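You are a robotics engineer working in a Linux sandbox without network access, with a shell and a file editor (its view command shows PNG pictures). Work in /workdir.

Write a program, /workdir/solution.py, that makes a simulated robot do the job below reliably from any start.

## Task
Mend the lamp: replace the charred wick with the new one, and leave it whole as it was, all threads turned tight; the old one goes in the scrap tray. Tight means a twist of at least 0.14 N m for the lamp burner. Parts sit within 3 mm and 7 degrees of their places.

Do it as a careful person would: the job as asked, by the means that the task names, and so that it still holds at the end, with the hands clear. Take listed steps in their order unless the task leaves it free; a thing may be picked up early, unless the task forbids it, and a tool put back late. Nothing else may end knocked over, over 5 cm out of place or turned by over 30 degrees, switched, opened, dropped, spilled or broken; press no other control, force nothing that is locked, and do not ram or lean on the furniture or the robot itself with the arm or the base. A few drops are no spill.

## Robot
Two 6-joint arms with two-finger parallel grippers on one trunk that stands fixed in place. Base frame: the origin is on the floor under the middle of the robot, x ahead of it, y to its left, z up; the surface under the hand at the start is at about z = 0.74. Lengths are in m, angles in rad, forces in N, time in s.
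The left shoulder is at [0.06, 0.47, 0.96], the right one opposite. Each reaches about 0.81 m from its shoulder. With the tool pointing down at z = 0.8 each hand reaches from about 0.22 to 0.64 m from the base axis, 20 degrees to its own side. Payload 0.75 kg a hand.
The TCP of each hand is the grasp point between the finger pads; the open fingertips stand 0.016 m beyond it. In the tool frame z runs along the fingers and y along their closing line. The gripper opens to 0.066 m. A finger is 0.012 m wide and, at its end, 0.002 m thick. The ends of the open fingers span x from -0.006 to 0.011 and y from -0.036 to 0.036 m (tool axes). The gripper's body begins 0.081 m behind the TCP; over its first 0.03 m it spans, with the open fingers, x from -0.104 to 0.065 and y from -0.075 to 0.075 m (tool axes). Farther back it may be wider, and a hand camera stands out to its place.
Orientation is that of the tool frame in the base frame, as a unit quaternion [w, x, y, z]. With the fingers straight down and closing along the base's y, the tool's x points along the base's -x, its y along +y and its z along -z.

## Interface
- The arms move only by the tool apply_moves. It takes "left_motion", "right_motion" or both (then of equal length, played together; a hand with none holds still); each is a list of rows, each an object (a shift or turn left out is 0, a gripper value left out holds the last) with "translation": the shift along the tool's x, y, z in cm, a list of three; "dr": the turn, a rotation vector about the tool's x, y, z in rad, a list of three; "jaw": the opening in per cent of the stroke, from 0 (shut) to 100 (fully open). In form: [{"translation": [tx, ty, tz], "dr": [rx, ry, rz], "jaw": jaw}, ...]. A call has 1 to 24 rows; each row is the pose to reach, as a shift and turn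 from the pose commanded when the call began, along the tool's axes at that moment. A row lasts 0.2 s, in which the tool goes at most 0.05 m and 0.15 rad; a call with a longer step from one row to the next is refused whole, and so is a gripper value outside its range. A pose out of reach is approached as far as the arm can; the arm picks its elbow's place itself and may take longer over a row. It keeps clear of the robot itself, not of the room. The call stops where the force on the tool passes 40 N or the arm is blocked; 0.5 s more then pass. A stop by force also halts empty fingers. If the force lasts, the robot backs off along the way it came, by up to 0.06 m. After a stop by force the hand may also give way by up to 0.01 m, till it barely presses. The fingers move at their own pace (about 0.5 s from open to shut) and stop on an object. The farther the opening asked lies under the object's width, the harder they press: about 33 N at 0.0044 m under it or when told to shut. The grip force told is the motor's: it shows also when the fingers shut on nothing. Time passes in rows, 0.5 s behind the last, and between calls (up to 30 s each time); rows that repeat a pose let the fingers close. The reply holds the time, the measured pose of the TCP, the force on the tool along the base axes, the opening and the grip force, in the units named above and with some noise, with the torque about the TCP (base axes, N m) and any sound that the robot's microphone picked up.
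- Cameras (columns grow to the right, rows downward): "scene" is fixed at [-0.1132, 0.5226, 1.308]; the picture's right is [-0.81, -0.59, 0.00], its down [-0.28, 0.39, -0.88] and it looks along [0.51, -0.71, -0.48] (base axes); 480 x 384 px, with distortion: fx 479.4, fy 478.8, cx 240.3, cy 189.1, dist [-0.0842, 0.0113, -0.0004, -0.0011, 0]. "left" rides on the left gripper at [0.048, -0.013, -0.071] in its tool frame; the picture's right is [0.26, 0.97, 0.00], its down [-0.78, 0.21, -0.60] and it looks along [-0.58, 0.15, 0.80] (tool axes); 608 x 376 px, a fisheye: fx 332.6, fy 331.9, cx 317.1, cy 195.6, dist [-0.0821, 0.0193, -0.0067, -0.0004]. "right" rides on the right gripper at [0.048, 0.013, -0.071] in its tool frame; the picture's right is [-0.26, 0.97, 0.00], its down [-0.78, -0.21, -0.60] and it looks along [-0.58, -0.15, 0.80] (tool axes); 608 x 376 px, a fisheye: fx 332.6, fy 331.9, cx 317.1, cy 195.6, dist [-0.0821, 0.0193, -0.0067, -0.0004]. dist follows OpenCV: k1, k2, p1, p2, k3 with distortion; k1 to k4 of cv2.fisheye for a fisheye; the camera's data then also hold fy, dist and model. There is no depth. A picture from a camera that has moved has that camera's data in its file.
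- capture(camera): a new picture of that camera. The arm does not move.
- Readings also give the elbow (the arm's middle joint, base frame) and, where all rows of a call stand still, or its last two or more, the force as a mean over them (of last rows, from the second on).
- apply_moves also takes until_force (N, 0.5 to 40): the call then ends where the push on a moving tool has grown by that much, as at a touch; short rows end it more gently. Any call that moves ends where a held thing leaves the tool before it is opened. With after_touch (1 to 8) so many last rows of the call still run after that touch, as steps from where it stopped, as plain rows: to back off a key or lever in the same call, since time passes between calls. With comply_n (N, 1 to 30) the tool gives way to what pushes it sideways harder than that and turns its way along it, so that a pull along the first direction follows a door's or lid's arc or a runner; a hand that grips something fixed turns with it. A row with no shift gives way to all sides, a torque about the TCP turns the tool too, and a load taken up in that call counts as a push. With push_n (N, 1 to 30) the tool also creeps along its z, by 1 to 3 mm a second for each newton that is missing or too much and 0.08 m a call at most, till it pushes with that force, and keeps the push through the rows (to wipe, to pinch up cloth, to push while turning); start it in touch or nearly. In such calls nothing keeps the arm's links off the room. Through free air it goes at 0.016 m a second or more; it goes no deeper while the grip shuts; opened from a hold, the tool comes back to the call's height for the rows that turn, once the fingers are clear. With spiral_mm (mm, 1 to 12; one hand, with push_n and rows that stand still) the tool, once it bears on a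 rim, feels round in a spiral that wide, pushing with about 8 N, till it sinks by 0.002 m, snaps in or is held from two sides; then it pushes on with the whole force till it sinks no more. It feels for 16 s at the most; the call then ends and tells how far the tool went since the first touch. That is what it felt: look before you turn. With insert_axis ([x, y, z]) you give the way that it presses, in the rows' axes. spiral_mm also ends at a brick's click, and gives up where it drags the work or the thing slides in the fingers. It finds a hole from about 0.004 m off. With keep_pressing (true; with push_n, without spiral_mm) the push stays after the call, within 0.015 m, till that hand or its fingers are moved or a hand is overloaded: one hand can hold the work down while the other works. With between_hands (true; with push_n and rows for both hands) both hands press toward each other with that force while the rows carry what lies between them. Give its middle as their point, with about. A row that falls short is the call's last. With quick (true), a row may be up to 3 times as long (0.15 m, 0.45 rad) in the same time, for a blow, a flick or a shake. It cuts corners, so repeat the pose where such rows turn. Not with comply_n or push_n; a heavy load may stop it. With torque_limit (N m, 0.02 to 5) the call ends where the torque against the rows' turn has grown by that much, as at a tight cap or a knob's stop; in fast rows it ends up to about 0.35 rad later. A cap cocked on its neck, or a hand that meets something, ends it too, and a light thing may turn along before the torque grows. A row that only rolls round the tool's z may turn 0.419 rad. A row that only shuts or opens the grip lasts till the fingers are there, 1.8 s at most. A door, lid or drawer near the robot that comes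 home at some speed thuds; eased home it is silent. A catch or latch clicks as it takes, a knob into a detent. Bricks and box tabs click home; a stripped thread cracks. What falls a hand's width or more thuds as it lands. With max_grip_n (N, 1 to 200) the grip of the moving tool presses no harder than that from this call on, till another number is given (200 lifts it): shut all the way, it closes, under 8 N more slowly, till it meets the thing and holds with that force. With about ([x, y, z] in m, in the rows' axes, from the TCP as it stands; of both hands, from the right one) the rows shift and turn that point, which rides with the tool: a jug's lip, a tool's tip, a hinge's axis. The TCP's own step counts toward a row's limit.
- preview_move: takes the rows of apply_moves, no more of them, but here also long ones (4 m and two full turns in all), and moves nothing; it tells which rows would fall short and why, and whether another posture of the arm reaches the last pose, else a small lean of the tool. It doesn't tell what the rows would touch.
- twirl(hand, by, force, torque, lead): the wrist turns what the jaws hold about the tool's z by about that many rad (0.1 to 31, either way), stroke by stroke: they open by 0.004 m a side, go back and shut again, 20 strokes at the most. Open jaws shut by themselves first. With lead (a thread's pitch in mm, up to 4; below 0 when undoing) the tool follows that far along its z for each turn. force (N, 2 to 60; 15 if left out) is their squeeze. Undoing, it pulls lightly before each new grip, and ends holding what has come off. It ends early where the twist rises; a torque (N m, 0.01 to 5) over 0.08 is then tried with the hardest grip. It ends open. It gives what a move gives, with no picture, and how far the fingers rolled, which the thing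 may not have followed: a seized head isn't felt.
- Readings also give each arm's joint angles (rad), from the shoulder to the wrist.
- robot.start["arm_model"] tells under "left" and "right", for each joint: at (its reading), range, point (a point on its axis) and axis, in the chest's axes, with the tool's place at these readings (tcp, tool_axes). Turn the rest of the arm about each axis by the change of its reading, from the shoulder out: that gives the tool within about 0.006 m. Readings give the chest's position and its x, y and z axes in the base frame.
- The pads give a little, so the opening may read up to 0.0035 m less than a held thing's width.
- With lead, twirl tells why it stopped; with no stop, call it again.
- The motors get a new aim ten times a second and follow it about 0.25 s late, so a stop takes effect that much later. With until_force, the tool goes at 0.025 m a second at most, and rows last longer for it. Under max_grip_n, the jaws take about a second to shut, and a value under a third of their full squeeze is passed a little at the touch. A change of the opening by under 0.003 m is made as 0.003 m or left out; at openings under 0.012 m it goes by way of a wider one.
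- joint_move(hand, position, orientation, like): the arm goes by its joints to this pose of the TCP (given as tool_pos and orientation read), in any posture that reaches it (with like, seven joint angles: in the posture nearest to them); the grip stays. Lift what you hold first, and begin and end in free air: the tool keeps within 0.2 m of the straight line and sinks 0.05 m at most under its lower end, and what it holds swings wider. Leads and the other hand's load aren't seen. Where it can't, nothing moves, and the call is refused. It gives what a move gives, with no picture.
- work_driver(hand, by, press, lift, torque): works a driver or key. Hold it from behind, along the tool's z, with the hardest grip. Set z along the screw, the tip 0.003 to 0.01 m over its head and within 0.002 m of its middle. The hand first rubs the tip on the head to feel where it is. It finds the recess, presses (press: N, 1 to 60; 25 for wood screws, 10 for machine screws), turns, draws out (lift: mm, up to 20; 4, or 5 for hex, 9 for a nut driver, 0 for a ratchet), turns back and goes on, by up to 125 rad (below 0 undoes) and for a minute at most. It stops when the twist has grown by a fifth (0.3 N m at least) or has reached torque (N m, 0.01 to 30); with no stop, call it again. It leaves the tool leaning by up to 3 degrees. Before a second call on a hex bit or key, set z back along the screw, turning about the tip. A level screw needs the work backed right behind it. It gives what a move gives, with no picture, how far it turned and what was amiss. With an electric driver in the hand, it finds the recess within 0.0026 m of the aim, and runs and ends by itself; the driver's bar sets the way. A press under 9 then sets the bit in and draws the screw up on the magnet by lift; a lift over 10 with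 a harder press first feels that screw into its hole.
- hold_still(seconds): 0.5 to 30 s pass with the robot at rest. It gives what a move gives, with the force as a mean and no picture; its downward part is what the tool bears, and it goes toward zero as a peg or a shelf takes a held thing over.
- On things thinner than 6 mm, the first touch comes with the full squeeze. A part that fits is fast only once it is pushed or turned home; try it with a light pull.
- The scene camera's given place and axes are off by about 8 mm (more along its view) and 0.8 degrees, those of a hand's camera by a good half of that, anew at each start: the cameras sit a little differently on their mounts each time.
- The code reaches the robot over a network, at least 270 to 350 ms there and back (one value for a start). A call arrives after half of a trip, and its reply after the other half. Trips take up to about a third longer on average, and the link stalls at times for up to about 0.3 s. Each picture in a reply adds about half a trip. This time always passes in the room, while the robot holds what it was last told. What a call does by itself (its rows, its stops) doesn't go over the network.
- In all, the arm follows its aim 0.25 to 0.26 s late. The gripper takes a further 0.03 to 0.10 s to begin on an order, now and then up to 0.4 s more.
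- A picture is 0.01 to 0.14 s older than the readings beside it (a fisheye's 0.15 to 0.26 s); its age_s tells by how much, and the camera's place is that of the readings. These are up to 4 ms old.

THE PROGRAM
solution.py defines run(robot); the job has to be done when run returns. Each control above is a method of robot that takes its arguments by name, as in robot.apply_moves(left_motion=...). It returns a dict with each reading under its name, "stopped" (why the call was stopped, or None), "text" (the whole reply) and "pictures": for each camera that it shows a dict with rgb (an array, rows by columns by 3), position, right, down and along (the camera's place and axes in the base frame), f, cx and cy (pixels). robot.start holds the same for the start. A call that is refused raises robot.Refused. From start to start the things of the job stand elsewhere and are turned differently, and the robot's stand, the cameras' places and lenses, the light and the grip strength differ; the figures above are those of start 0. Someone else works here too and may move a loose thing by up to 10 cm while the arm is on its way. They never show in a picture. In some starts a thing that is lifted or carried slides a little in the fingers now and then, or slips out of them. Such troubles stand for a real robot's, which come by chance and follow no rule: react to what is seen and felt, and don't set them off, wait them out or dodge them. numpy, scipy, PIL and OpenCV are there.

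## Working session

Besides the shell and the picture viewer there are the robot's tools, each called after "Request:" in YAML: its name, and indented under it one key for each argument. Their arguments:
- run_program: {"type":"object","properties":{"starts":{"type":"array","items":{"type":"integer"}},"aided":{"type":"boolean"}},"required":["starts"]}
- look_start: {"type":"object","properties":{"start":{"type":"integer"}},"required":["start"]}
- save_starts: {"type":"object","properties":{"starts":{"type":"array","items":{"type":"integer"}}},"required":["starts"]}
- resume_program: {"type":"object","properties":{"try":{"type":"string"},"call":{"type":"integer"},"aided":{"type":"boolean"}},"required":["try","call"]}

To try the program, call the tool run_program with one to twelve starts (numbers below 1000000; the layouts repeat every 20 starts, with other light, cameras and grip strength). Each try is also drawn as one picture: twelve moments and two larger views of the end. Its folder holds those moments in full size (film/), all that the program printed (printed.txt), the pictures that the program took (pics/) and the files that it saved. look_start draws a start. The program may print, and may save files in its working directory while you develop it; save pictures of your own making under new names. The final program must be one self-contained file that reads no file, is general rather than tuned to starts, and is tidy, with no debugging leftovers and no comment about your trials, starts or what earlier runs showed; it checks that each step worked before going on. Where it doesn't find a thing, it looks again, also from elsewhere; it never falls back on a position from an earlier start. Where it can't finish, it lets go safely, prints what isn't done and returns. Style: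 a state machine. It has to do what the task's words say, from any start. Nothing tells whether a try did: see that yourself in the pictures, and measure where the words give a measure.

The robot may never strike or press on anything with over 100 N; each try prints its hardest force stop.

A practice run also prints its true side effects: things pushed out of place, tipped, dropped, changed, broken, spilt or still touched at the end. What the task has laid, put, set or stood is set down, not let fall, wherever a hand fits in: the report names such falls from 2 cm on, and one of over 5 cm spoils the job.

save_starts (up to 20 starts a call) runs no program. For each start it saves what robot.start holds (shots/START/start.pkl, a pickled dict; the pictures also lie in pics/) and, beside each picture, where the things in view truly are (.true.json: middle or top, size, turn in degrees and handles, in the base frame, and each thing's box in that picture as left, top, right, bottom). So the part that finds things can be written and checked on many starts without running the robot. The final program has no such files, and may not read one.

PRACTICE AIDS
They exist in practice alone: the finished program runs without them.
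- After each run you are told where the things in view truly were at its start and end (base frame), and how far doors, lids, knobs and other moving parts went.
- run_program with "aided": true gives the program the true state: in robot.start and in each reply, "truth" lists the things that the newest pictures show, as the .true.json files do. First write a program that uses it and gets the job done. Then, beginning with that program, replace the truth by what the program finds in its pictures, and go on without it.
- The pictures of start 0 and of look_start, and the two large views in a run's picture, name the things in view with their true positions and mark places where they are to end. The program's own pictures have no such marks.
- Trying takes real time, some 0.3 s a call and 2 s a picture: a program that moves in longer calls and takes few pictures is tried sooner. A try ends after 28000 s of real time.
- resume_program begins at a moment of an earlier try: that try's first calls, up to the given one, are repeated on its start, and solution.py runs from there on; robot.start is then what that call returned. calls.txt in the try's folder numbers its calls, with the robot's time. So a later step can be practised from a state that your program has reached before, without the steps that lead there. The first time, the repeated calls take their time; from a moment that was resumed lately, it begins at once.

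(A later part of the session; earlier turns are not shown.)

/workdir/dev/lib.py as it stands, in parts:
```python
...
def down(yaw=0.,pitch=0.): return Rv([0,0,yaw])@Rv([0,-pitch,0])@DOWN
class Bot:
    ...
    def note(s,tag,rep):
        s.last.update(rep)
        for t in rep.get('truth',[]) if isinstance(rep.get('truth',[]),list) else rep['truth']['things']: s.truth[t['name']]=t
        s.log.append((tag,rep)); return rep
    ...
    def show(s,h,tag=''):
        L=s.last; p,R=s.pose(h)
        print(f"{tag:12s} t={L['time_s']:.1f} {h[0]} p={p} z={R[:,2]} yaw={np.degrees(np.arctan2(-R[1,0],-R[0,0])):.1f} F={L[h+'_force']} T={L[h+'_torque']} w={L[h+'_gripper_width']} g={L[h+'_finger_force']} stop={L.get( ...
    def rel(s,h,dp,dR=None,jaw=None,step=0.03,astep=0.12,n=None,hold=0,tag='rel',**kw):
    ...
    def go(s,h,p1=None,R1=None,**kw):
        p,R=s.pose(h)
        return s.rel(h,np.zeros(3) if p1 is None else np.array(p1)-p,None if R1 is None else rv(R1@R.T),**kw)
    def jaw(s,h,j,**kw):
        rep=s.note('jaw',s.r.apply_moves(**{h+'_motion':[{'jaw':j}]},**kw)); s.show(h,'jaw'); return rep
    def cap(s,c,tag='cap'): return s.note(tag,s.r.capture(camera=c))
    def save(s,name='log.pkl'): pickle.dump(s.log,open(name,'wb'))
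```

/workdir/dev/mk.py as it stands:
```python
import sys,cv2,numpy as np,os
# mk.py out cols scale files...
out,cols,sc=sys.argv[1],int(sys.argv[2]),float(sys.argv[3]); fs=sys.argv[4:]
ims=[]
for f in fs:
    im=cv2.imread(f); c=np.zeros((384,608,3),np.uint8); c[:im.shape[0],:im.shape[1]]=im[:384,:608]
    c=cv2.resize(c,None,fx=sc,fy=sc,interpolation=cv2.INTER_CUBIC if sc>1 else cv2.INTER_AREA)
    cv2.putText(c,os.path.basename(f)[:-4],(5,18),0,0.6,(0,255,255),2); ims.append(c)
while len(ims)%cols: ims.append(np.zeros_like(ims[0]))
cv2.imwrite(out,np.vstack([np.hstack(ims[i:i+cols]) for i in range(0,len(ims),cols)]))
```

```bash
cd /workdir; head -48 runs/004_start7/printed.txt | cut -c1-260; P=runs/004_start7/pics; F=$(ls $P/*_left.png $P/*_right.png | sort | grep -v 000_); echo $F | wc -w;  python3 dev/mk.py view/a.png 4 0.7 $(echo $F | cut -d' ' -f1-12)
```

```text
rel          t=133.0 l p=[0.4087 0.1196 0.816 ] z=[-0.0139  0.0187 -0.9997] yaw=-44.8 F=[6.0, -7.2, -3.8] T=[-0.02, 0.08, 0.13] w=0.066 g=0.1 stop=None
0]]
fingers rolled: -2.409
strokes: 5
             t=201.5 l p=[0.4089 0.1138 0.8066] z=[-0.0253  0.0073 -0.9997] yaw=130.2 F=[0.8, -1.8, -0.1] T=[0.06, -0.09, 0.01] w=0.0656 g=0.0 stop=None
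     lamp burner [0.411, 0.119, 0.812] -150.0 0
     paraffin lamp foot [0.411, 0.119, 0.786] -90.0 0
0]]
stopped: the force on the tool changed by as much as was asked; the commanded pose is now the measured one
fingers rolled: 0.0
strokes: 0
             t=227.1 l p=[0.4112 0.1131 0.8064] z=[-0.0487  0.0089 -0.9988] yaw=131.1 F=[-0.2, 0.7, 0.2] T=[0.04, -0.2, 0.06] w=0.0656 g=0.2 stop=the force on the tool changed by as much as was asked; the commanded pose is now the measured one
     lamp burner [0.411, 0.119, 0.812] -150.0 0
     paraffin lamp foot [0.411, 0.119, 0.786] -90.0 0
0]]
stopped: the force on the tool changed by as much as was asked; the commanded pose is now the measured one
fingers rolled: -0.663
strokes: 1
             t=263.1 l p=[0.4097 0.1131 0.8076] z=[-0.0724  0.0113 -0.9973] yaw=34.0 F=[-3.7, 1.1, 0.2] T=[-0.13, -0.21, 0.05] w=0.066 g=0.1 stop=the force on the tool changed by as much as was asked; the commanded pose is now the measured one
     lamp burner [0.411, 0.119, 0.812] -109.0 0
     paraffin lamp foot [0.411, 0.119, 0.786] -90.0 0
rel          t=266.1 l p=[0.4062 0.1166 0.8262] z=[-0.0877  0.0276 -0.9958] yaw=34.0 F=[1.3, -0.7, -5.5] T=[-0.11, 0.01, -0.01] w=0.0658 g=0.1 stop=None
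     lamp burner [0.411, 0.119, 0.812] -109.0 0
     charred wick [0.41, 0.12, 0.818] -90.0 0
rel          t=268.9 l p=[0.4057 0.1167 0.8607] z=[-0.0877  0.0277 -0.9958] yaw=33.9 F=[-0.2, 0.7, -4.7] T=[-0.16, -0.04, -0.05] w=0.0658 g=0.1 stop=None
     lamp burner [0.411, 0.119, 0.812] -109.0 0
     charred wick [0.41, 0.12, 0.818] -90.0 0
rel          t=273.2 l p=[0.3155 0.1373 0.8871] z=[ 0.0152 -0.0105 -0.9998] yaw=-44.2 F=[6.3, -7.3, -2.4] T=[0.06, 0.06, 0.08] w=0.0658 g=0.1 stop=None
rel          t=274.8 l p=[0.3131 0.1365 0.7904] z=[ 0.0143 -0.0124 -0.9998] yaw=-45.0 F=[0.8, -0.9, 2.0] T=[0.06, 0.08, 0.06] w=0.0658 g=0.0 stop=None
rel          t=276.9 l p=[0.3129 0.137  0.7602] z=[ 0.0143 -0.0125 -0.9998] yaw=-45.3 F=[1.4, -1.2, 3.6] T=[0.03, 0.03, 0.11] w=0.0658 g=0.1 stop=None
jaw          t=277.9 l p=[0.3128 0.1371 0.76  ] z=[ 0.0143 -0.0125 -0.9998] yaw=-45.4 F=[0.1, -1.3, 3.0] T=[0.11, 0.05, 0.08] w=0.0658 g=0.0 stop=None
rel          t=279.9 l p=[0.3057 0.1449 0.8054] z=[-0.0159  0.024  -0.9996] yaw=-45.5 F=[0.0, 0.6, -5.3] T=[-0.06, -0.07, -0.04] w=0.0658 g=0.1 stop=None
rel          t=281.9 l p=[0.3081 0.1407 0.8804] z=[-0.0048  0.0042 -1.    ] yaw=-45.2 F=[-0.6, 1.0, -4.0] T=[-0.02, -0.11, -0.12] w=0.0658 g=0.0 stop=None
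rel          t=283.5 l p=[0.4089 0.1161 0.8825] z=[ 0.0076 -0.0183 -0.9998] yaw=-44.9 F=[-7.6, 7.4, 0.3] T=[-0.02, -0.1, 0.09] w=0.0658 g=0.1 stop=None
rel          t=284.6 l p=[0.4094 0.1163 0.8698] z=[-0.0015 -0.0037 -1.    ] yaw=-45.0 F=[-6.7, 6.1, 0.0] T=[-0.02, 0.13, 0.09] w=0.0658 g=0.1 stop=None
rel          t=286.8 l p=[0.4127 0.1156 0.8311] z=[ 0.0077 -0.0075 -0.9999] yaw=-45.1 F=[0.3, -0.2, 4.2] T=[-0.01, 0.14, 0.12] w=0.0658 g=0.0 stop=None
rel          t=287.9 l p=[0.4108 0.1189 0.8254] z=[ 0.0026  0.0011 -1.    ] yaw=-45.2 F=[1.6, -1.8, 2.3] T=[0.01, 0.12, 0.07] w=0.0658 g=0.0 stop=None
jaw          t=291.2 l p=[0.4064 0.117  0.8242] z=[-0.0055  0.0023 -1.    ] yaw=-45.5 F=[-1.7, -1.4, 4.2] T=[0.15, 0.09, 0.0] w=0.0496 g=12.7 stop=None
rel          t=294.3 l p=[0.3994 0.1239 0.8284] z=[-0.0422  0.0439 -0.9981] yaw=-45.8 F=[-0.8, -1.8, -14.9] T=[-0.07, -0.14, -0.04] w=0.0473 g=13.9 stop=None
     charred wick [0.408, 0.122, 0.818] -94.0 0
     paraffin lamp foot [0.408, 0.122, 0.786] -94.0 0
rel          t=298.7 l p=[0.4063 0.1236 0.8721] z=[-0.0186  0.0229 -0.9996] yaw=-45.3 F=[3.2, -3.5, 1.0] T=[0.05, 0.08, 0.04] w=0.0 g=4.9 stop=stopped in row 7 (left hand): the held thing left the tool; the commanded pose is now the measured one
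     charred wick [0.411, 0.129, 0.818] -96.0 0
     paraffin lamp foot [0.411, 0.128, 0.786] -100.0 0
rel          t=301.4 l p=[0.3382 0.0598 0.8781] z=[-0.0026  0.0204 -0.9998] yaw=-43.6 F=[-3.0, 11.0, -2.4] T=[-0.24, 0.27, 0.14] w=0.0 g=26.1 stop=None
rel          t=303.6 l p=[0.3393 0.024  0.8212] z=[ 0.0455 -0.0989 -0.9941] yaw=-44.9 F=[-1.0, 5.1, 26.1] T=[-1.76, 0.88, -0.28] w=0.0 g=25.6 stop=None
rel          t=305.4 l p=[0.3394 0.0208 0.8164] z=[ 0.0501 -0.1137 -0.9923] yaw=-44.9 F=[-2.3, 2.8, 0.8] T=[-0.19, 0.03, -0.05] w=0.0 g=25.9 stop=stopped in row 2 (left hand): the force on the tool changed by as much as was asked (hand on the other arm); the c
jaw          t=306.8 l p=[0.3418 0.0225 0.8164] z=[ 0.0518 -0.1099 -0.9926] yaw=-44.7 F=[0.9, -0.1, 0.1] T=[0.07, 0.13, -0.08] w=0.066 g=0.0 stop=None
30
```

View /workdir/view/a.png

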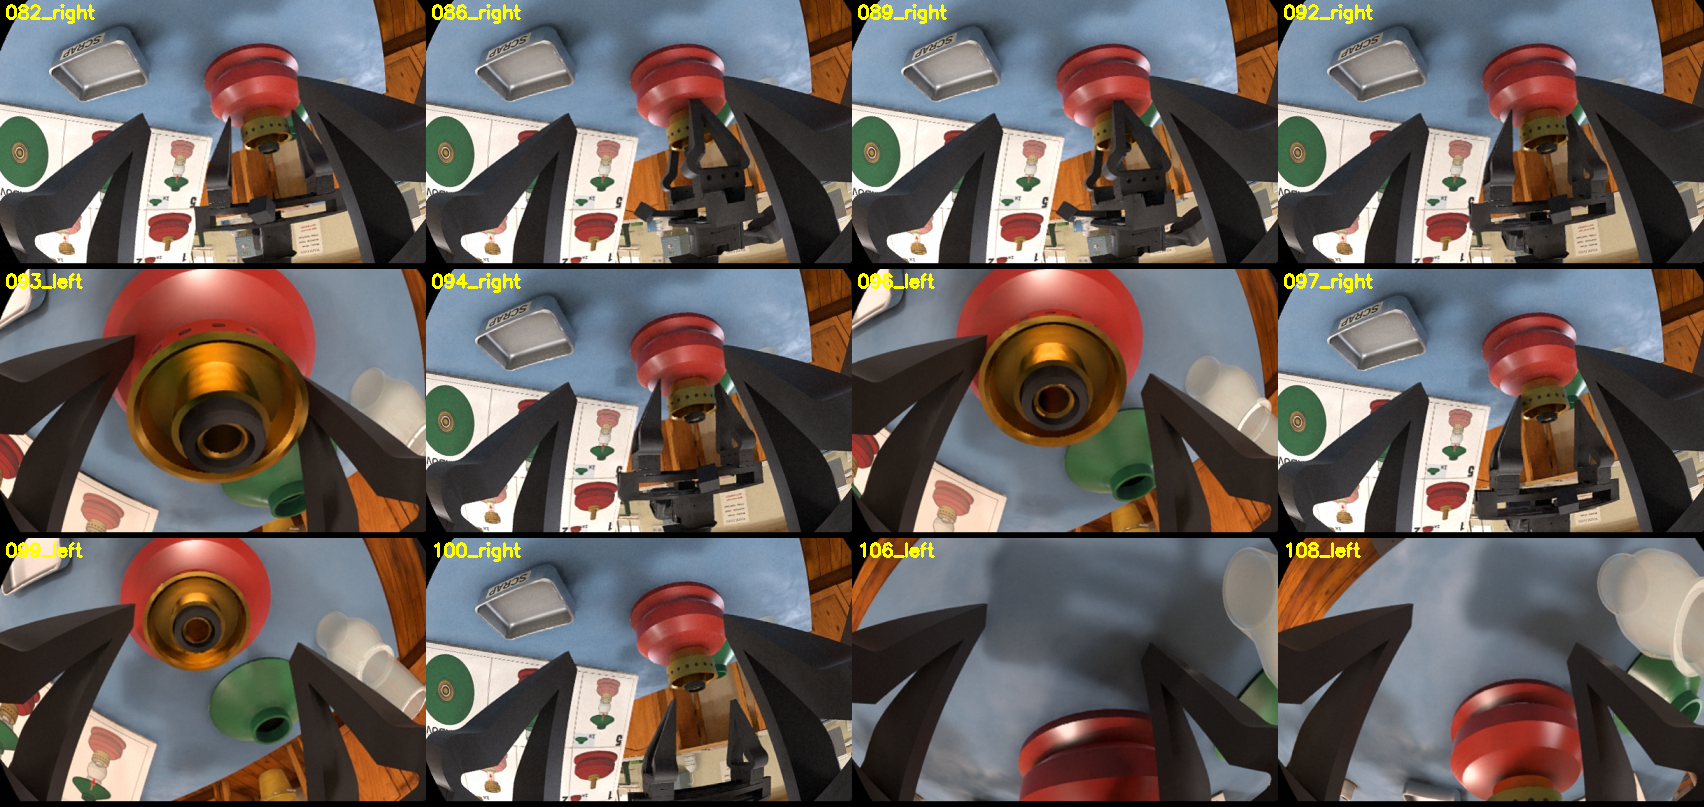

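```bash
cd /workdir; cat > dev/e3.py <<'E'
def run(robot):
    b=Bot(robot); h='left'
    b.note('h',robot.hold_still(seconds=0.5))
    b.cap('right')
    L=np.array(b.truth['paraffin lamp foot']['centre'])
    yaw=np.arctan2(L[1]-0.47,L[0]-0.06); D=down(yaw)
    def to(p,R=D,n=2,**kw):
        for i in range(n): b.go(h,p,R,**kw)
    def pics(tag): b.cap('left',tag); b.cap('right',tag)
    def tr(*n):
        for k in n: t=b.truth[k]; print('    ',k,t['centre'],t['yaw'],t['tilt'])
    def roll(a,dz=0,**kw):
        n=int(np.ceil(abs(a)/0.3))
        rows=[{'dr':[0,0,a*i/n],'translation':[0,0,dz*100*i/n]} for i in range(1,n+1)]
        r=b.note('roll',robot.apply_moves(left_motion=rows,**kw)); b.show(h,'roll'); print('     q6',r['left_joint angles'][6])
    b.go('right',[L[0]-0.07,L[1]-0.19,0.86])
    for k in range(8):
        q6=b.last['left_joint angles'][6]
        roll(-1.4-q6 if False else (q6+1.4)); to([L[0],L[1],0.824+0.001*k],R=None,n=1)
        b.cap('left','open')
        b.jaw(h,0,max_grip_n=20)
        roll(-2.8); b.cap('right'); tr('lamp burner','paraffin lamp foot')
        r=b.rel(h,[0,0,0.02],until_force=5); b.cap('right'); tr('lamp burner','paraffin lamp foot')
        if b.truth['lamp burner']['centre'][2]>0.82: break
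        b.jaw(h,100)
    else:
        b.save(); return
    pics('off')
    b.rel(h,[0,0,0.035],step=0.01); pics('up2'); tr('lamp burner','charred wick')
    to(None,n=1); pics('up3')
    S=L+[-0.11,0.0,0]
    to([S[0],S[1],0.88],n=1); to([S[0],S[1],0.79],n=1); b.rel(h,[0,0,-0.04],until_force=5); b.jaw(h,100); b.cap('left'); 
    to([S[0],S[1],0.82],n=1); b.cap('left');to([S[0],S[1],0.88],n=1)
    to([L[0],L[1],0.87]); pics('above wick')
    to([L[0],L[1],0.828]); pics('at wick')
    b.jaw(h,0,max_grip_n=15); pics('wick gripped')
    b.rel(h,[0,0,0.03],step=0.005); pics('up1'); tr('charred wick','paraffin lamp foot')
    b.rel(h,[0,0,0.03],step=0.005); pics('up2'); tr('charred wick','paraffin lamp foot')
    S=L+[-0.09,0.06,0]
    to([S[0],S[1],0.90],n=1); b.cap('right'); to([S[0],S[1],0.79],n=1); b.rel(h,[0,0,-0.04],until_force=5); b.jaw(h,60); b.cap('left'); 
    to([S[0],S[1],0.82],n=1); b.cap('left');to([S[0],S[1],0.90],n=1,jaw=100)
    to([L[0],L[1],0.87]); pics('above tube')
    to([L[0]-0.04,L[1]+0.04,0.90]); pics('above tube')
    to([L[0]-0.04,L[1]+0.14,1.05])
    b.go('right',[L[0]-0.04,L[1]-0.075,0.80],down(np.radians(62),np.radians(42))); b.cap('right','close')
    b.go('right',[L[0]-0.08,L[1]-0.07,0.77],down(np.radians(85),np.radians(42))); b.cap('right','close')
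    b.save()
E
cat dev/lib.py dev/e3.py > solution.py
```

```text
(no output)
```

Request:
resume_program:
  try: "003_start7"
  call: 65
  aided: true

```text
start 7: the program ran to its end; ended at 177 s after 75 calls; force stops 0; side effects: none; picture: runs/005_start7/film.png
truly, at the start (base frame, m): new wick middle [0.422, -0.172, 0.756], turned -174.0 degrees; lamp chimney middle [0.41, 0.12, 0.872], turned -90.0 degrees; lamp shade middle [0.41, 0.12, 0.88], turned -90.0 degrees; lamp burner middle [0.41, 0.12, 0.81], turned -90.0 degrees; lamp scrap top [0.485, -0.034, 0.744], turned -35.0 degrees; paraffin lamp foot middle [0.41, 0.12, 0.786], turned -90.0 degrees; scrap tray middle [0.485, -0.034, 0.751], turned -35.0 degrees; mould side middle [0.44, -0.369, 0.773], turned 180.0 degrees
truly, at the end (base frame, m): new wick middle [0.422, -0.172, 0.756], turned -174.0 degrees; lamp chimney middle [0.327, 0.236, 0.803], turned -91.0 degrees; lamp shade middle [0.437, 0.261, 0.761], turned -89.0 degrees; lamp burner middle [0.407, 0.123, 0.814], turned 98.0 degrees; charred wick middle [0.408, 0.123, 0.818], turned 167.0 degrees; lamp scrap top [0.485, -0.034, 0.744], turned -35.0 degrees; paraffin lamp foot middle [0.407, 0.123, 0.786], turned -88.0 degrees; scrap tray middle [0.485, -0.034, 0.751], turned -35.0 degrees; leaflet middle [0.698, 0.031, 0.873], turned -80.0 degrees; mould side middle [0.44, -0.369, 0.773], turned 180.0 degrees; mould side middle [0.44, -0.413, 0.773], turned 180.0 degrees
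0.03, 0.1, 0.09] w=0.0655 g=0.0 stop=None
     q6 -1.388
rel          t=155.6 l p=[0.4074 0.1168 0.8295] z=[-0.0374 -0.0063 -0.9993] yaw=-124.1 F=[1.7, -4.5, 0.7] T=[0.01, 0.07, 0.12] w=0.0655 g=0.1 stop=None
jaw          t=157.8 l p=[0.4077 0.1182 0.8296] z=[-0.0401 -0.0054 -0.9992] yaw=-124.3 F=[-2.2, 0.1, 0.6] T=[-0.19, -0.06, 0.1] w=0.0496 g=18.7 stop=None
roll         t=160.7 l p=[0.4075 0.1173 0.8298] z=[-0.0399 -0.0064 -0.9992] yaw=35.3 F=[3.4, -3.9, -0.3] T=[0.01, 0.08, -0.07] w=0.0496 g=18.2 stop=None
     q6 1.379
     lamp burner [0.408, 0.123, 0.816] -61.0 4
     paraffin lamp foot [0.407, 0.123, 0.786] -88.0 0
rel          t=162.9 l p=[0.4075 0.1171 0.8294] z=[-0.0412 -0.009  -0.9991] yaw=35.5 F=[5.1, -5.6, 1.4] T=[0.03, 0.08, -0.07] w=0.0496 g=18.8 stop=stopped in row 1 (left hand): the force on the tool changed by as much as was asked; the commanded pose now lies on the row's line, as far along as the tool got
     lamp burner [0.408, 0.122, 0.815] -61.0 4
     paraffin lamp foot [0.407, 0.123, 0.786] -88.0 0
jaw          t=164.7 l p=[0.4066 0.118  0.8293] z=[-0.043  -0.0033 -0.9991] yaw=35.6 F=[-1.7, 1.5, -0.4] T=[-0.15, -0.06, -0.07] w=0.0656 g=0.1 stop=None
roll         t=167.5 l p=[0.4074 0.1188 0.8296] z=[-0.042  -0.0024 -0.9991] yaw=-122.8 F=[-0.3, -0.8, 0.6] T=[0.11, -0.02, 0.06] w=0.0656 g=0.0 stop=None
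     q6 -1.381
rel          t=168.5 l p=[0.4085 0.1212 0.8298] z=[-0.0429 -0.0005 -0.9991] yaw=-123.1 F=[-6.1, 4.7, -1.4] T=[-0.02, -0.11, 0.08] w=0.0656 g=0.0 stop=None
jaw          t=170.7 l p=[0.4094 0.1208 0.8303] z=[-0.0437 -0.0033 -0.999 ] yaw=-123.0 F=[-2.5, 2.1, -0.4] T=[0.08, 0.07, 0.09] w=0.0496 g=18.8 stop=None
roll         t=173.7 l p=[0.4052 0.1154 0.831 ] z=[-0.0456 -0.0086 -0.9989] yaw=36.3 F=[-4.0, 1.4, -0.1] T=[0.0, 0.09, -0.07] w=0.0495 g=18.5 stop=None
     q6 1.396
     lamp burner [0.408, 0.123, 0.816] 98.0 4
     paraffin lamp foot [0.407, 0.123, 0.786] -88.0 0
rel          t=175.5 l p=[0.4049 0.1151 0.831 ] z=[-0.0468 -0.0112 -0.9988] yaw=36.5 F=[-0.2, 0.1, 0.2] T=[0.02, -0.08, 0.02] w=0.0495 g=18.5 stop=stopped in row 1 (left hand): the force on the tool changed by as much as was asked; the commanded pose now lies on the row's line, as far along as the tool got
     lamp burner [0.408, 0.122, 0.817] 98.0 4
     paraffin lamp foot [0.407, 0.123, 0.786] -88.0 0
jaw          t=177.3 l p=[0.4053 0.1157 0.831 ] z=[-0.0443 -0.0062 -0.999 ] yaw=36.5 F=[-2.8, 3.5, -0.3] T=[-0.05, -0.14, -0.02] w=0.0655 g=0.1 stop=None
```

```bash
cd /workdir; grep -vE "q6" runs/005_start7/printed.txt | cut -c1-150 | head -50
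```

```text
rel          t=76.1 r p=[ 0.3383 -0.0675  0.8551] z=[ 0.2602  0.5017 -0.825 ] yaw=61.9 F=[4.0, 7.8, -2.4] T=[-0.08, 0.1, -0.04] w=0.066 g=0.1 stop=Non
roll         t=78.0 l p=[0.408  0.1198 0.8204] z=[-0.0054  0.0017 -1.    ] yaw=-124.8 F=[-1.4, 1.0, 1.4] T=[0.01, 0.07, 0.1] w=0.0658 g=0.2 stop=None
rel          t=79.0 l p=[0.4074 0.1212 0.8203] z=[-0.0082  0.007  -0.9999] yaw=-125.2 F=[-3.7, 3.3, -1.0] T=[-0.08, -0.04, 0.14] w=0.0658 g=0.1 stop=N
jaw          t=81.4 l p=[0.411  0.1206 0.822 ] z=[-0.0026 -0.0036 -1.    ] yaw=-125.2 F=[-3.7, 0.9, -0.2] T=[-0.17, -0.28, 0.05] w=0.0498 g=18.8 stop=
roll         t=84.3 l p=[0.4039 0.1135 0.8216] z=[-0.0097 -0.0092 -0.9999] yaw=34.0 F=[-4.1, 1.0, -0.7] T=[-0.23, -0.04, -0.15] w=0.0498 g=18.3 stop=N
     lamp burner [0.409, 0.121, 0.811] 67.0 0
     paraffin lamp foot [0.409, 0.121, 0.786] -89.0 0
rel          t=86.3 l p=[0.403  0.1151 0.8223] z=[-0.0165 -0.0008 -0.9999] yaw=34.0 F=[-1.3, 0.9, 0.7] T=[0.14, 0.02, 0.05] w=0.0498 g=18.7 stop=stopp
     lamp burner [0.408, 0.123, 0.811] 67.0 0
     paraffin lamp foot [0.408, 0.123, 0.786] -90.0 0
jaw          t=88.0 l p=[0.4036 0.1145 0.822 ] z=[-0.0159 -0.0028 -0.9999] yaw=34.0 F=[0.9, -0.3, -0.2] T=[0.04, 0.07, -0.03] w=0.0658 g=0.1 stop=None
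roll         t=90.9 l p=[0.4035 0.1148 0.8211] z=[-0.0133 -0.0047 -0.9999] yaw=-124.9 F=[-4.7, 3.6, 1.0] T=[0.01, -0.05, 0.03] w=0.0658 g=0.0 stop=Non
rel          t=91.9 l p=[0.4068 0.1196 0.8222] z=[-0.0179 -0.0002 -0.9998] yaw=-125.4 F=[-5.3, 3.9, -0.7] T=[-0.06, -0.07, 0.06] w=0.0658 g=0.1 stop=N
jaw          t=94.1 l p=[0.4077 0.1193 0.8238] z=[-0.0179 -0.0002 -0.9998] yaw=-125.4 F=[-2.2, 1.3, 0.5] T=[-0.04, -0.06, 0.04] w=0.05 g=17.1 stop=Non
roll         t=96.9 l p=[0.4066 0.1175 0.8235] z=[-0.0203 -0.002  -0.9998] yaw=33.7 F=[-0.5, -1.1, 0.9] T=[-0.2, -0.12, -0.16] w=0.0498 g=17.6 stop=No
     lamp burner [0.408, 0.123, 0.812] -132.0 0
     paraffin lamp foot [0.408, 0.123, 0.786] -90.0 0
rel          t=99.0 l p=[0.4057 0.1185 0.824 ] z=[-0.024   0.0031 -0.9997] yaw=34.3 F=[1.3, 0.1, 2.4] T=[-0.04, 0.07, -0.01] w=0.0498 g=17.7 stop=stop
     lamp burner [0.407, 0.124, 0.812] -132.0 0
     paraffin lamp foot [0.407, 0.124, 0.786] -89.0 0
jaw          t=100.8 l p=[0.4062 0.1179 0.8241] z=[-0.0222 -0.0027 -0.9997] yaw=34.3 F=[2.4, -0.2, -0.4] T=[0.07, 0.06, -0.03] w=0.0658 g=0.1 stop=Non
roll         t=103.6 l p=[0.4063 0.1177 0.823 ] z=[-0.0205 -0.0041 -0.9998] yaw=-124.2 F=[4.6, -5.1, -1.1] T=[0.11, 0.06, 0.08] w=0.0658 g=0.1 stop=No
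rel          t=104.7 l p=[0.4062 0.1199 0.8253] z=[-0.0269  0.004  -0.9996] yaw=-124.8 F=[-5.4, 3.7, -1.2] T=[-0.1, -0.03, 0.18] w=0.0658 g=0.1 stop=N
jaw          t=106.9 l p=[0.4067 0.12   0.8256] z=[-0.0269  0.004  -0.9996] yaw=-124.8 F=[-6.0, 4.5, -0.7] T=[-0.08, -0.21, 0.07] w=0.05 g=18.4 stop=N
roll         t=109.7 l p=[0.406  0.118  0.8251] z=[-0.0234  0.0011 -0.9997] yaw=34.4 F=[1.3, -0.8, 0.0] T=[-0.18, -0.16, -0.12] w=0.05 g=18.3 stop=Non
     lamp burner [0.407, 0.124, 0.813] 26.0 0
     paraffin lamp foot [0.407, 0.124, 0.786] -89.0 0
rel          t=111.7 l p=[0.4056 0.1183 0.8253] z=[-0.0278  0.0018 -0.9996] yaw=34.8 F=[0.7, -0.5, 0.4] T=[0.1, -0.05, 0.05] w=0.05 g=17.1 stop=stoppe
     lamp burner [0.406, 0.124, 0.813] 26.0 0
     paraffin lamp foot [0.406, 0.124, 0.786] -89.0 0
jaw          t=113.5 l p=[0.4065 0.1175 0.8253] z=[-0.0247 -0.0015 -0.9997] yaw=34.8 F=[3.7, -2.9, 0.0] T=[0.06, 0.1, 0.05] w=0.066 g=0.1 stop=None
roll         t=116.3 l p=[0.406  0.1185 0.8252] z=[-0.026   0.0021 -0.9997] yaw=-124.5 F=[-3.2, 3.4, -0.4] T=[-0.05, -0.08, 0.08] w=0.066 g=0.1 stop=N
rel          t=117.4 l p=[0.4077 0.1195 0.8276] z=[-0.0287  0.0031 -0.9996] yaw=-125.0 F=[-6.9, 6.0, 0.5] T=[-0.01, -0.08, 0.07] w=0.066 g=0.0 stop=No
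jaw          t=119.5 l p=[0.4073 0.12   0.8269] z=[-0.0314  0.004  -0.9995] yaw=-125.0 F=[-6.1, 5.3, 0.0] T=[-0.25, -0.32, 0.15] w=0.0502 g=17.5 stop=
roll         t=122.4 l p=[0.4057 0.1169 0.8271] z=[-0.031  -0.0013 -0.9995] yaw=34.6 F=[-1.6, -0.8, -0.1] T=[-0.29, -0.11, -0.08] w=0.0498 g=19.2 stop
     lamp burner [0.407, 0.123, 0.814] -176.0 0
     paraffin lamp foot [0.407, 0.123, 0.786] -88.0 0
rel          t=124.5 l p=[0.4055 0.1169 0.8271] z=[-0.031  -0.0014 -0.9995] yaw=35.0 F=[-0.4, -0.5, 0.5] T=[0.05, -0.09, 0.04] w=0.0498 g=20.0 stop=st
     lamp burner [0.407, 0.123, 0.814] -176.0 0
     paraffin lamp foot [0.407, 0.123, 0.786] -88.0 0
jaw          t=126.2 l p=[0.4052 0.1165 0.8271] z=[-0.0323 -0.0039 -0.9995] yaw=35.0 F=[-0.1, 0.1, -0.4] T=[-0.01, -0.11, 0.07] w=0.0658 g=0.1 stop=No
roll         t=129.1 l p=[0.4054 0.1173 0.8272] z=[-0.0322  0.001  -0.9995] yaw=-124.0 F=[1.7, -0.8, -0.3] T=[0.01, 0.09, 0.08] w=0.0658 g=0.1 stop=No
rel          t=130.1 l p=[0.4074 0.1182 0.8272] z=[-0.0304 -0.0024 -0.9995] yaw=-124.4 F=[-0.7, 0.4, 0.2] T=[-0.08, -0.05, 0.14] w=0.0658 g=0.1 stop=N
jaw          t=132.3 l p=[0.4071 0.1188 0.8271] z=[-0.0331 -0.0015 -0.9995] yaw=-124.7 F=[-5.2, 3.1, 1.1] T=[-0.17, -0.08, 0.04] w=0.0502 g=19.4 stop=
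roll         t=135.2 l p=[0.4062 0.1165 0.829 ] z=[-0.0348 -0.0026 -0.9994] yaw=35.2 F=[-0.3, -1.8, 1.4] T=[-0.17, 0.07, -0.08] w=0.0496 g=17.2 stop=N
     lamp burner [0.408, 0.123, 0.816] -17.0 3
     paraffin lamp foot [0.407, 0.123, 0.786] -88.0 0
rel          t=137.2 l p=[0.4059 0.116  0.8297] z=[-0.0386 -0.0039 -0.9992] yaw=35.3 F=[2.3, -2.7, 0.9] T=[0.11, 0.02, 0.05] w=0.0496 g=17.9 stop=stop
     lamp burner [0.407, 0.122, 0.816] -17.0 3
     paraffin lamp foot [0.407, 0.123, 0.786] -88.0 0
```

```bash
cd /workdir; grep -n -E "13[2-7]\.[0-9] s" runs/005_start7/calls.txt; python3 - <<'E'
s=open('/workdir/dev/e3.py').read()
a=s.index("    b.go('right',[L[0]-0.07"); e=s.index("    pics('off')")
s=s[:a]+"    b.rel(h,[0,0,0.02],step=0.004); tr('lamp burner','charred wick','paraffin lamp foot')\n"+s[e:]
s=s.replace("b.rel(h,[0,0,-0.04],until_force=5)","b.rel(h,[0,0,-0.04],until_force=7)")
open('/workdir/dev/e4.py','w').write(s)
E
cat dev/lib.py dev/e4.py > solution.py
```

```text
108:108 132.3 s apply_moves
109:109 135.2 s apply_moves
110:110 135.6 s capture
111:111 137.2 s apply_moves
112:112 137.5 s capture
```

Request:
resume_program:
  try: "005_start7"
  call: 109
  aided: true

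```text
start 7: the program ran to its end; ended at 202 s after 59 calls; force stops 0; side effects: none; picture: runs/006_start7/film.png
truly, at the start (base frame, m): new wick middle [0.422, -0.172, 0.756], turned -174.0 degrees; lamp chimney middle [0.41, 0.12, 0.872], turned -90.0 degrees; lamp shade middle [0.41, 0.12, 0.88], turned -90.0 degrees; lamp burner middle [0.41, 0.12, 0.81], turned -90.0 degrees; lamp scrap top [0.485, -0.034, 0.744], turned -35.0 degrees; paraffin lamp foot middle [0.41, 0.12, 0.786], turned -90.0 degrees; scrap tray middle [0.485, -0.034, 0.751], turned -35.0 degrees; mould side middle [0.44, -0.369, 0.773], turned 180.0 degrees
truly, at the end (base frame, m): new wick middle [0.422, -0.172, 0.756], turned -174.0 degrees; lamp chimney middle [0.331, 0.254, 0.803], turned -84.0 degrees; lamp shade middle [0.437, 0.261, 0.761], turned -89.0 degrees; lamp burner middle [0.277, 0.107, 0.756], turned -96.0 degrees; charred wick middle [0.327, 0.179, 0.756], turned -85.0 degrees; lamp scrap top [0.485, -0.034, 0.744], turned -35.0 degrees; paraffin lamp foot middle [0.407, 0.123, 0.786], turned -88.0 degrees; scrap tray middle [0.485, -0.034, 0.751], turned -35.0 degrees; leaflet middle [0.698, 0.031, 0.873], turned -80.0 degrees
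1  0.0339 -0.999 ] yaw=-45.5 F=[0.9, -0.4, -4.7] T=[-0.13, -0.03, -0.02] w=0.0189 g=12.8 stop=None
     charred wick [0.406, 0.127, 0.864] -88.0 0
     paraffin lamp foot [0.407, 0.123, 0.786] -88.0 0
rel          t=177.5 l p=[0.3222 0.1814 0.9057] z=[ 0.017  -0.0113 -0.9998] yaw=-44.6 F=[6.8, -6.5, -0.6] T=[0.01, 0.09, -0.1] w=0.0189 g=13.0 stop=None
rel          t=179.6 l p=[0.3171 0.179  0.7974] z=[ 0.0128 -0.0161 -0.9998] yaw=-45.0 F=[1.3, -0.9, 3.0] T=[0.08, 0.02, -0.09] w=0.0189 g=13.1 stop=None
rel          t=181.9 l p=[0.3193 0.1778 0.7765] z=[ 0.022  -0.02   -0.9996] yaw=-45.2 F=[0.8, -0.2, -0.3] T=[-0.1, -0.04, -0.04] w=0.0187 g=12.7 stop=stopped in row 2 (left hand): the force on the tool changed by as much as was asked; the commanded pose now lies on the row's line, as far along as the tool got
jaw          t=183.1 l p=[0.3185 0.1774 0.7767] z=[ 0.0194 -0.0211 -0.9996] yaw=-45.4 F=[-1.1, 1.6, 0.9] T=[-0.01, 0.05, -0.02] w=0.0398 g=0.1 stop=None
rel          t=184.9 l p=[0.3115 0.1853 0.8119] z=[-0.0125  0.0117 -0.9999] yaw=-45.2 F=[-1.5, -0.6, -5.7] T=[-0.07, -0.02, 0.01] w=0.0398 g=0.1 stop=None
rel          t=186.8 l p=[0.3178 0.1837 0.8995] z=[-0.0011  0.0026 -1.    ] yaw=-44.9 F=[0.3, 0.1, -5.0] T=[-0.1, -0.03, -0.03] w=0.0656 g=0.0 stop=None
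rel          t=188.5 l p=[0.4085 0.1235 0.8809] z=[ 0.0099 -0.0127 -0.9999] yaw=-44.7 F=[-8.3, 7.2, -0.4] T=[-0.02, -0.08, 0.11] w=0.0656 g=0.1 stop=None
rel          t=189.6 l p=[0.4097 0.1225 0.8726] z=[ 0.0022 -0.0052 -1.    ] yaw=-44.6 F=[-3.5, 3.4, 1.8] T=[0.04, 0.1, 0.13] w=0.0656 g=0.1 stop=None
rel          t=192.0 l p=[0.3682 0.1626 0.8919] z=[-0.0088  0.0101 -0.9999] yaw=-44.9 F=[7.2, -6.8, -1.7] T=[0.07, 0.08, 0.07] w=0.0656 g=0.1 stop=None
rel          t=193.1 l p=[0.3676 0.1634 0.8995] z=[-0.0018  0.0008 -1.    ] yaw=-45.0 F=[6.6, -5.3, -2.0] T=[-0.03, -0.11, 0.05] w=0.0656 g=0.0 stop=None
rel          t=196.3 l p=[0.3637 0.2609 1.0461] z=[-0.0108  0.0002 -0.9999] yaw=-45.3 F=[-0.2, -1.0, -4.5] T=[0.02, -0.11, 0.1] w=0.0656 g=0.1 stop=None
rel          t=197.4 l p=[0.366  0.2628 1.0508] z=[ 0.0008  0.0018 -1.    ] yaw=-45.3 F=[-0.1, -0.5, -4.6] T=[-0.06, 0.01, -0.09] w=0.0656 g=0.0 stop=None
rel          t=199.3 r p=[0.3663 0.0436 0.7991] z=[ 0.3132  0.5843 -0.7487] yaw=61.8 F=[-4.8, -6.6, 3.5] T=[-0.07, 0.13, -0.07] w=0.066 g=0.0 stop=None
rel          t=201.5 r p=[0.3258 0.0582 0.772 ] z=[ 0.06    0.672  -0.7381] yaw=85.6 F=[-4.3, -5.2, 4.5] T=[-0.03, 0.0, -0.08] w=0.066 g=0.1 stop=None
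```

```bash
cd /workdir; R=$(ls -d runs/* | tail -1); cut -c1-150 $R/printed.txt | head -36; P=$R/pics; F=$(ls $P/*_left.png $P/*_right.png | sort | grep -v 000_); echo $F | wc -w;  python3 dev/mk.py view/a.png 5 0.65 $F
```

```text
rel          t=139.0 l p=[0.4054 0.1179 0.8354] z=[-0.0429  0.0095 -0.999 ] yaw=35.2 F=[1.8, -4.5, -8.1] T=[-0.19, -0.11, -0.09] w=0.0496 g=17.5 stop=
     lamp burner [0.407, 0.124, 0.822] -17.0 4
     charred wick [0.407, 0.123, 0.821] -80.0 0
     paraffin lamp foot [0.407, 0.123, 0.786] -88.0 0
rel          t=141.7 l p=[0.4038 0.1202 0.8704] z=[-0.0497  0.0178 -0.9986] yaw=35.3 F=[-0.4, -0.6, -5.6] T=[-0.17, -0.01, -0.09] w=0.0496 g=17.7 stop
     lamp burner [0.405, 0.126, 0.857] -17.0 5
     charred wick [0.405, 0.126, 0.847] -82.0 4
rel          t=146.0 l p=[0.4102 0.1213 0.8747] z=[ 0.0104 -0.0063 -0.9999] yaw=-43.9 F=[8.4, -7.5, -3.2] T=[0.11, 0.07, 0.08] w=0.0496 g=17.7 stop=No
rel          t=148.7 l p=[0.3003 0.1225 0.8832] z=[ 0.0103 -0.0065 -0.9999] yaw=-45.5 F=[5.6, -7.5, -2.5] T=[0.1, -0.01, -0.13] w=0.0496 g=17.4 stop=N
rel          t=150.3 l p=[0.2976 0.1214 0.8004] z=[ 0.0091 -0.0146 -0.9999] yaw=-45.0 F=[2.3, -1.4, 1.6] T=[0.11, 0.04, -0.13] w=0.0496 g=17.1 stop=No
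rel          t=152.9 l p=[0.2974 0.1215 0.77  ] z=[ 0.0109 -0.0154 -0.9998] yaw=-45.0 F=[1.4, -3.3, 0.7] T=[0.08, -0.04, -0.02] w=0.0496 g=17.3 stop=s
jaw          t=154.1 l p=[0.2976 0.1211 0.77  ] z=[ 0.012  -0.018  -0.9998] yaw=-45.0 F=[1.1, -2.2, -0.4] T=[0.1, 0.07, 0.03] w=0.0656 g=0.0 stop=None
rel          t=155.9 l p=[0.2935 0.1268 0.8119] z=[-0.0157  0.0195 -0.9997] yaw=-45.0 F=[-1.2, -0.4, -5.8] T=[-0.07, -0.04, 0.08] w=0.0656 g=0.1 stop=
rel          t=157.9 l p=[0.2966 0.1241 0.88  ] z=[ 0.0023  0.0055 -1.    ] yaw=-45.2 F=[0.7, -0.6, -4.1] T=[-0.12, -0.08, 0.03] w=0.0656 g=0.1 stop=N
rel          t=159.5 l p=[0.4065 0.1222 0.8805] z=[ 0.0095 -0.019  -0.9998] yaw=-44.6 F=[-6.9, 5.7, -0.4] T=[0.02, -0.11, 0.05] w=0.0656 g=0.0 stop=No
rel          t=160.6 l p=[0.4074 0.1223 0.8702] z=[ 0.0003 -0.0045 -1.    ] yaw=-45.0 F=[-7.6, 7.5, -0.5] T=[-0.11, -0.04, 0.09] w=0.0656 g=0.0 stop=N
rel          t=163.1 l p=[0.4101 0.1199 0.8325] z=[ 0.0091 -0.0146 -0.9999] yaw=-45.0 F=[1.0, -1.5, 2.9] T=[0.04, 0.08, 0.13] w=0.0656 g=0.1 stop=None
rel          t=164.2 l p=[0.408  0.1234 0.8274] z=[-0.0011  0.0026 -1.    ] yaw=-45.2 F=[-1.1, 1.9, 2.0] T=[-0.1, -0.02, -0.04] w=0.0656 g=0.0 stop=No
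jaw          t=168.6 l p=[0.4029 0.1218 0.8252] z=[-0.0106  0.011  -0.9999] yaw=-45.6 F=[-7.0, 4.3, 2.2] T=[-0.1, -0.01, -0.04] w=0.0189 g=12.7 stop=N
rel          t=171.7 l p=[0.4018 0.1222 0.8401] z=[-0.0259  0.0261 -0.9993] yaw=-45.6 F=[2.4, -4.0, -6.0] T=[-0.15, -0.17, -0.06] w=0.0189 g=13.5 stop
     charred wick [0.407, 0.124, 0.833] -88.0 0
     paraffin lamp foot [0.407, 0.123, 0.786] -88.0 0
rel          t=174.8 l p=[0.4016 0.1257 0.8708] z=[-0.0291  0.0339 -0.999 ] yaw=-45.5 F=[0.9, -0.4, -4.7] T=[-0.13, -0.03, -0.02] w=0.0189 g=12.8 stop
     charred wick [0.406, 0.127, 0.864] -88.0 0
     paraffin lamp foot [0.407, 0.123, 0.786] -88.0 0
rel          t=177.5 l p=[0.3222 0.1814 0.9057] z=[ 0.017  -0.0113 -0.9998] yaw=-44.6 F=[6.8, -6.5, -0.6] T=[0.01, 0.09, -0.1] w=0.0189 g=13.0 stop=No
rel          t=179.6 l p=[0.3171 0.179  0.7974] z=[ 0.0128 -0.0161 -0.9998] yaw=-45.0 F=[1.3, -0.9, 3.0] T=[0.08, 0.02, -0.09] w=0.0189 g=13.1 stop=No
rel          t=181.9 l p=[0.3193 0.1778 0.7765] z=[ 0.022  -0.02   -0.9996] yaw=-45.2 F=[0.8, -0.2, -0.3] T=[-0.1, -0.04, -0.04] w=0.0187 g=12.7 stop=
jaw          t=183.1 l p=[0.3185 0.1774 0.7767] z=[ 0.0194 -0.0211 -0.9996] yaw=-45.4 F=[-1.1, 1.6, 0.9] T=[-0.01, 0.05, -0.02] w=0.0398 g=0.1 stop=No
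rel          t=184.9 l p=[0.3115 0.1853 0.8119] z=[-0.0125  0.0117 -0.9999] yaw=-45.2 F=[-1.5, -0.6, -5.7] T=[-0.07, -0.02, 0.01] w=0.0398 g=0.1 stop=
rel          t=186.8 l p=[0.3178 0.1837 0.8995] z=[-0.0011  0.0026 -1.    ] yaw=-44.9 F=[0.3, 0.1, -5.0] T=[-0.1, -0.03, -0.03] w=0.0656 g=0.0 stop=No
rel          t=188.5 l p=[0.4085 0.1235 0.8809] z=[ 0.0099 -0.0127 -0.9999] yaw=-44.7 F=[-8.3, 7.2, -0.4] T=[-0.02, -0.08, 0.11] w=0.0656 g=0.1 stop=N
rel          t=189.6 l p=[0.4097 0.1225 0.8726] z=[ 0.0022 -0.0052 -1.    ] yaw=-44.6 F=[-3.5, 3.4, 1.8] T=[0.04, 0.1, 0.13] w=0.0656 g=0.1 stop=None
rel          t=192.0 l p=[0.3682 0.1626 0.8919] z=[-0.0088  0.0101 -0.9999] yaw=-44.9 F=[7.2, -6.8, -1.7] T=[0.07, 0.08, 0.07] w=0.0656 g=0.1 stop=Non
rel          t=193.1 l p=[0.3676 0.1634 0.8995] z=[-0.0018  0.0008 -1.    ] yaw=-45.0 F=[6.6, -5.3, -2.0] T=[-0.03, -0.11, 0.05] w=0.0656 g=0.0 stop=N
rel          t=196.3 l p=[0.3637 0.2609 1.0461] z=[-0.0108  0.0002 -0.9999] yaw=-45.3 F=[-0.2, -1.0, -4.5] T=[0.02, -0.11, 0.1] w=0.0656 g=0.1 stop=No
28
```

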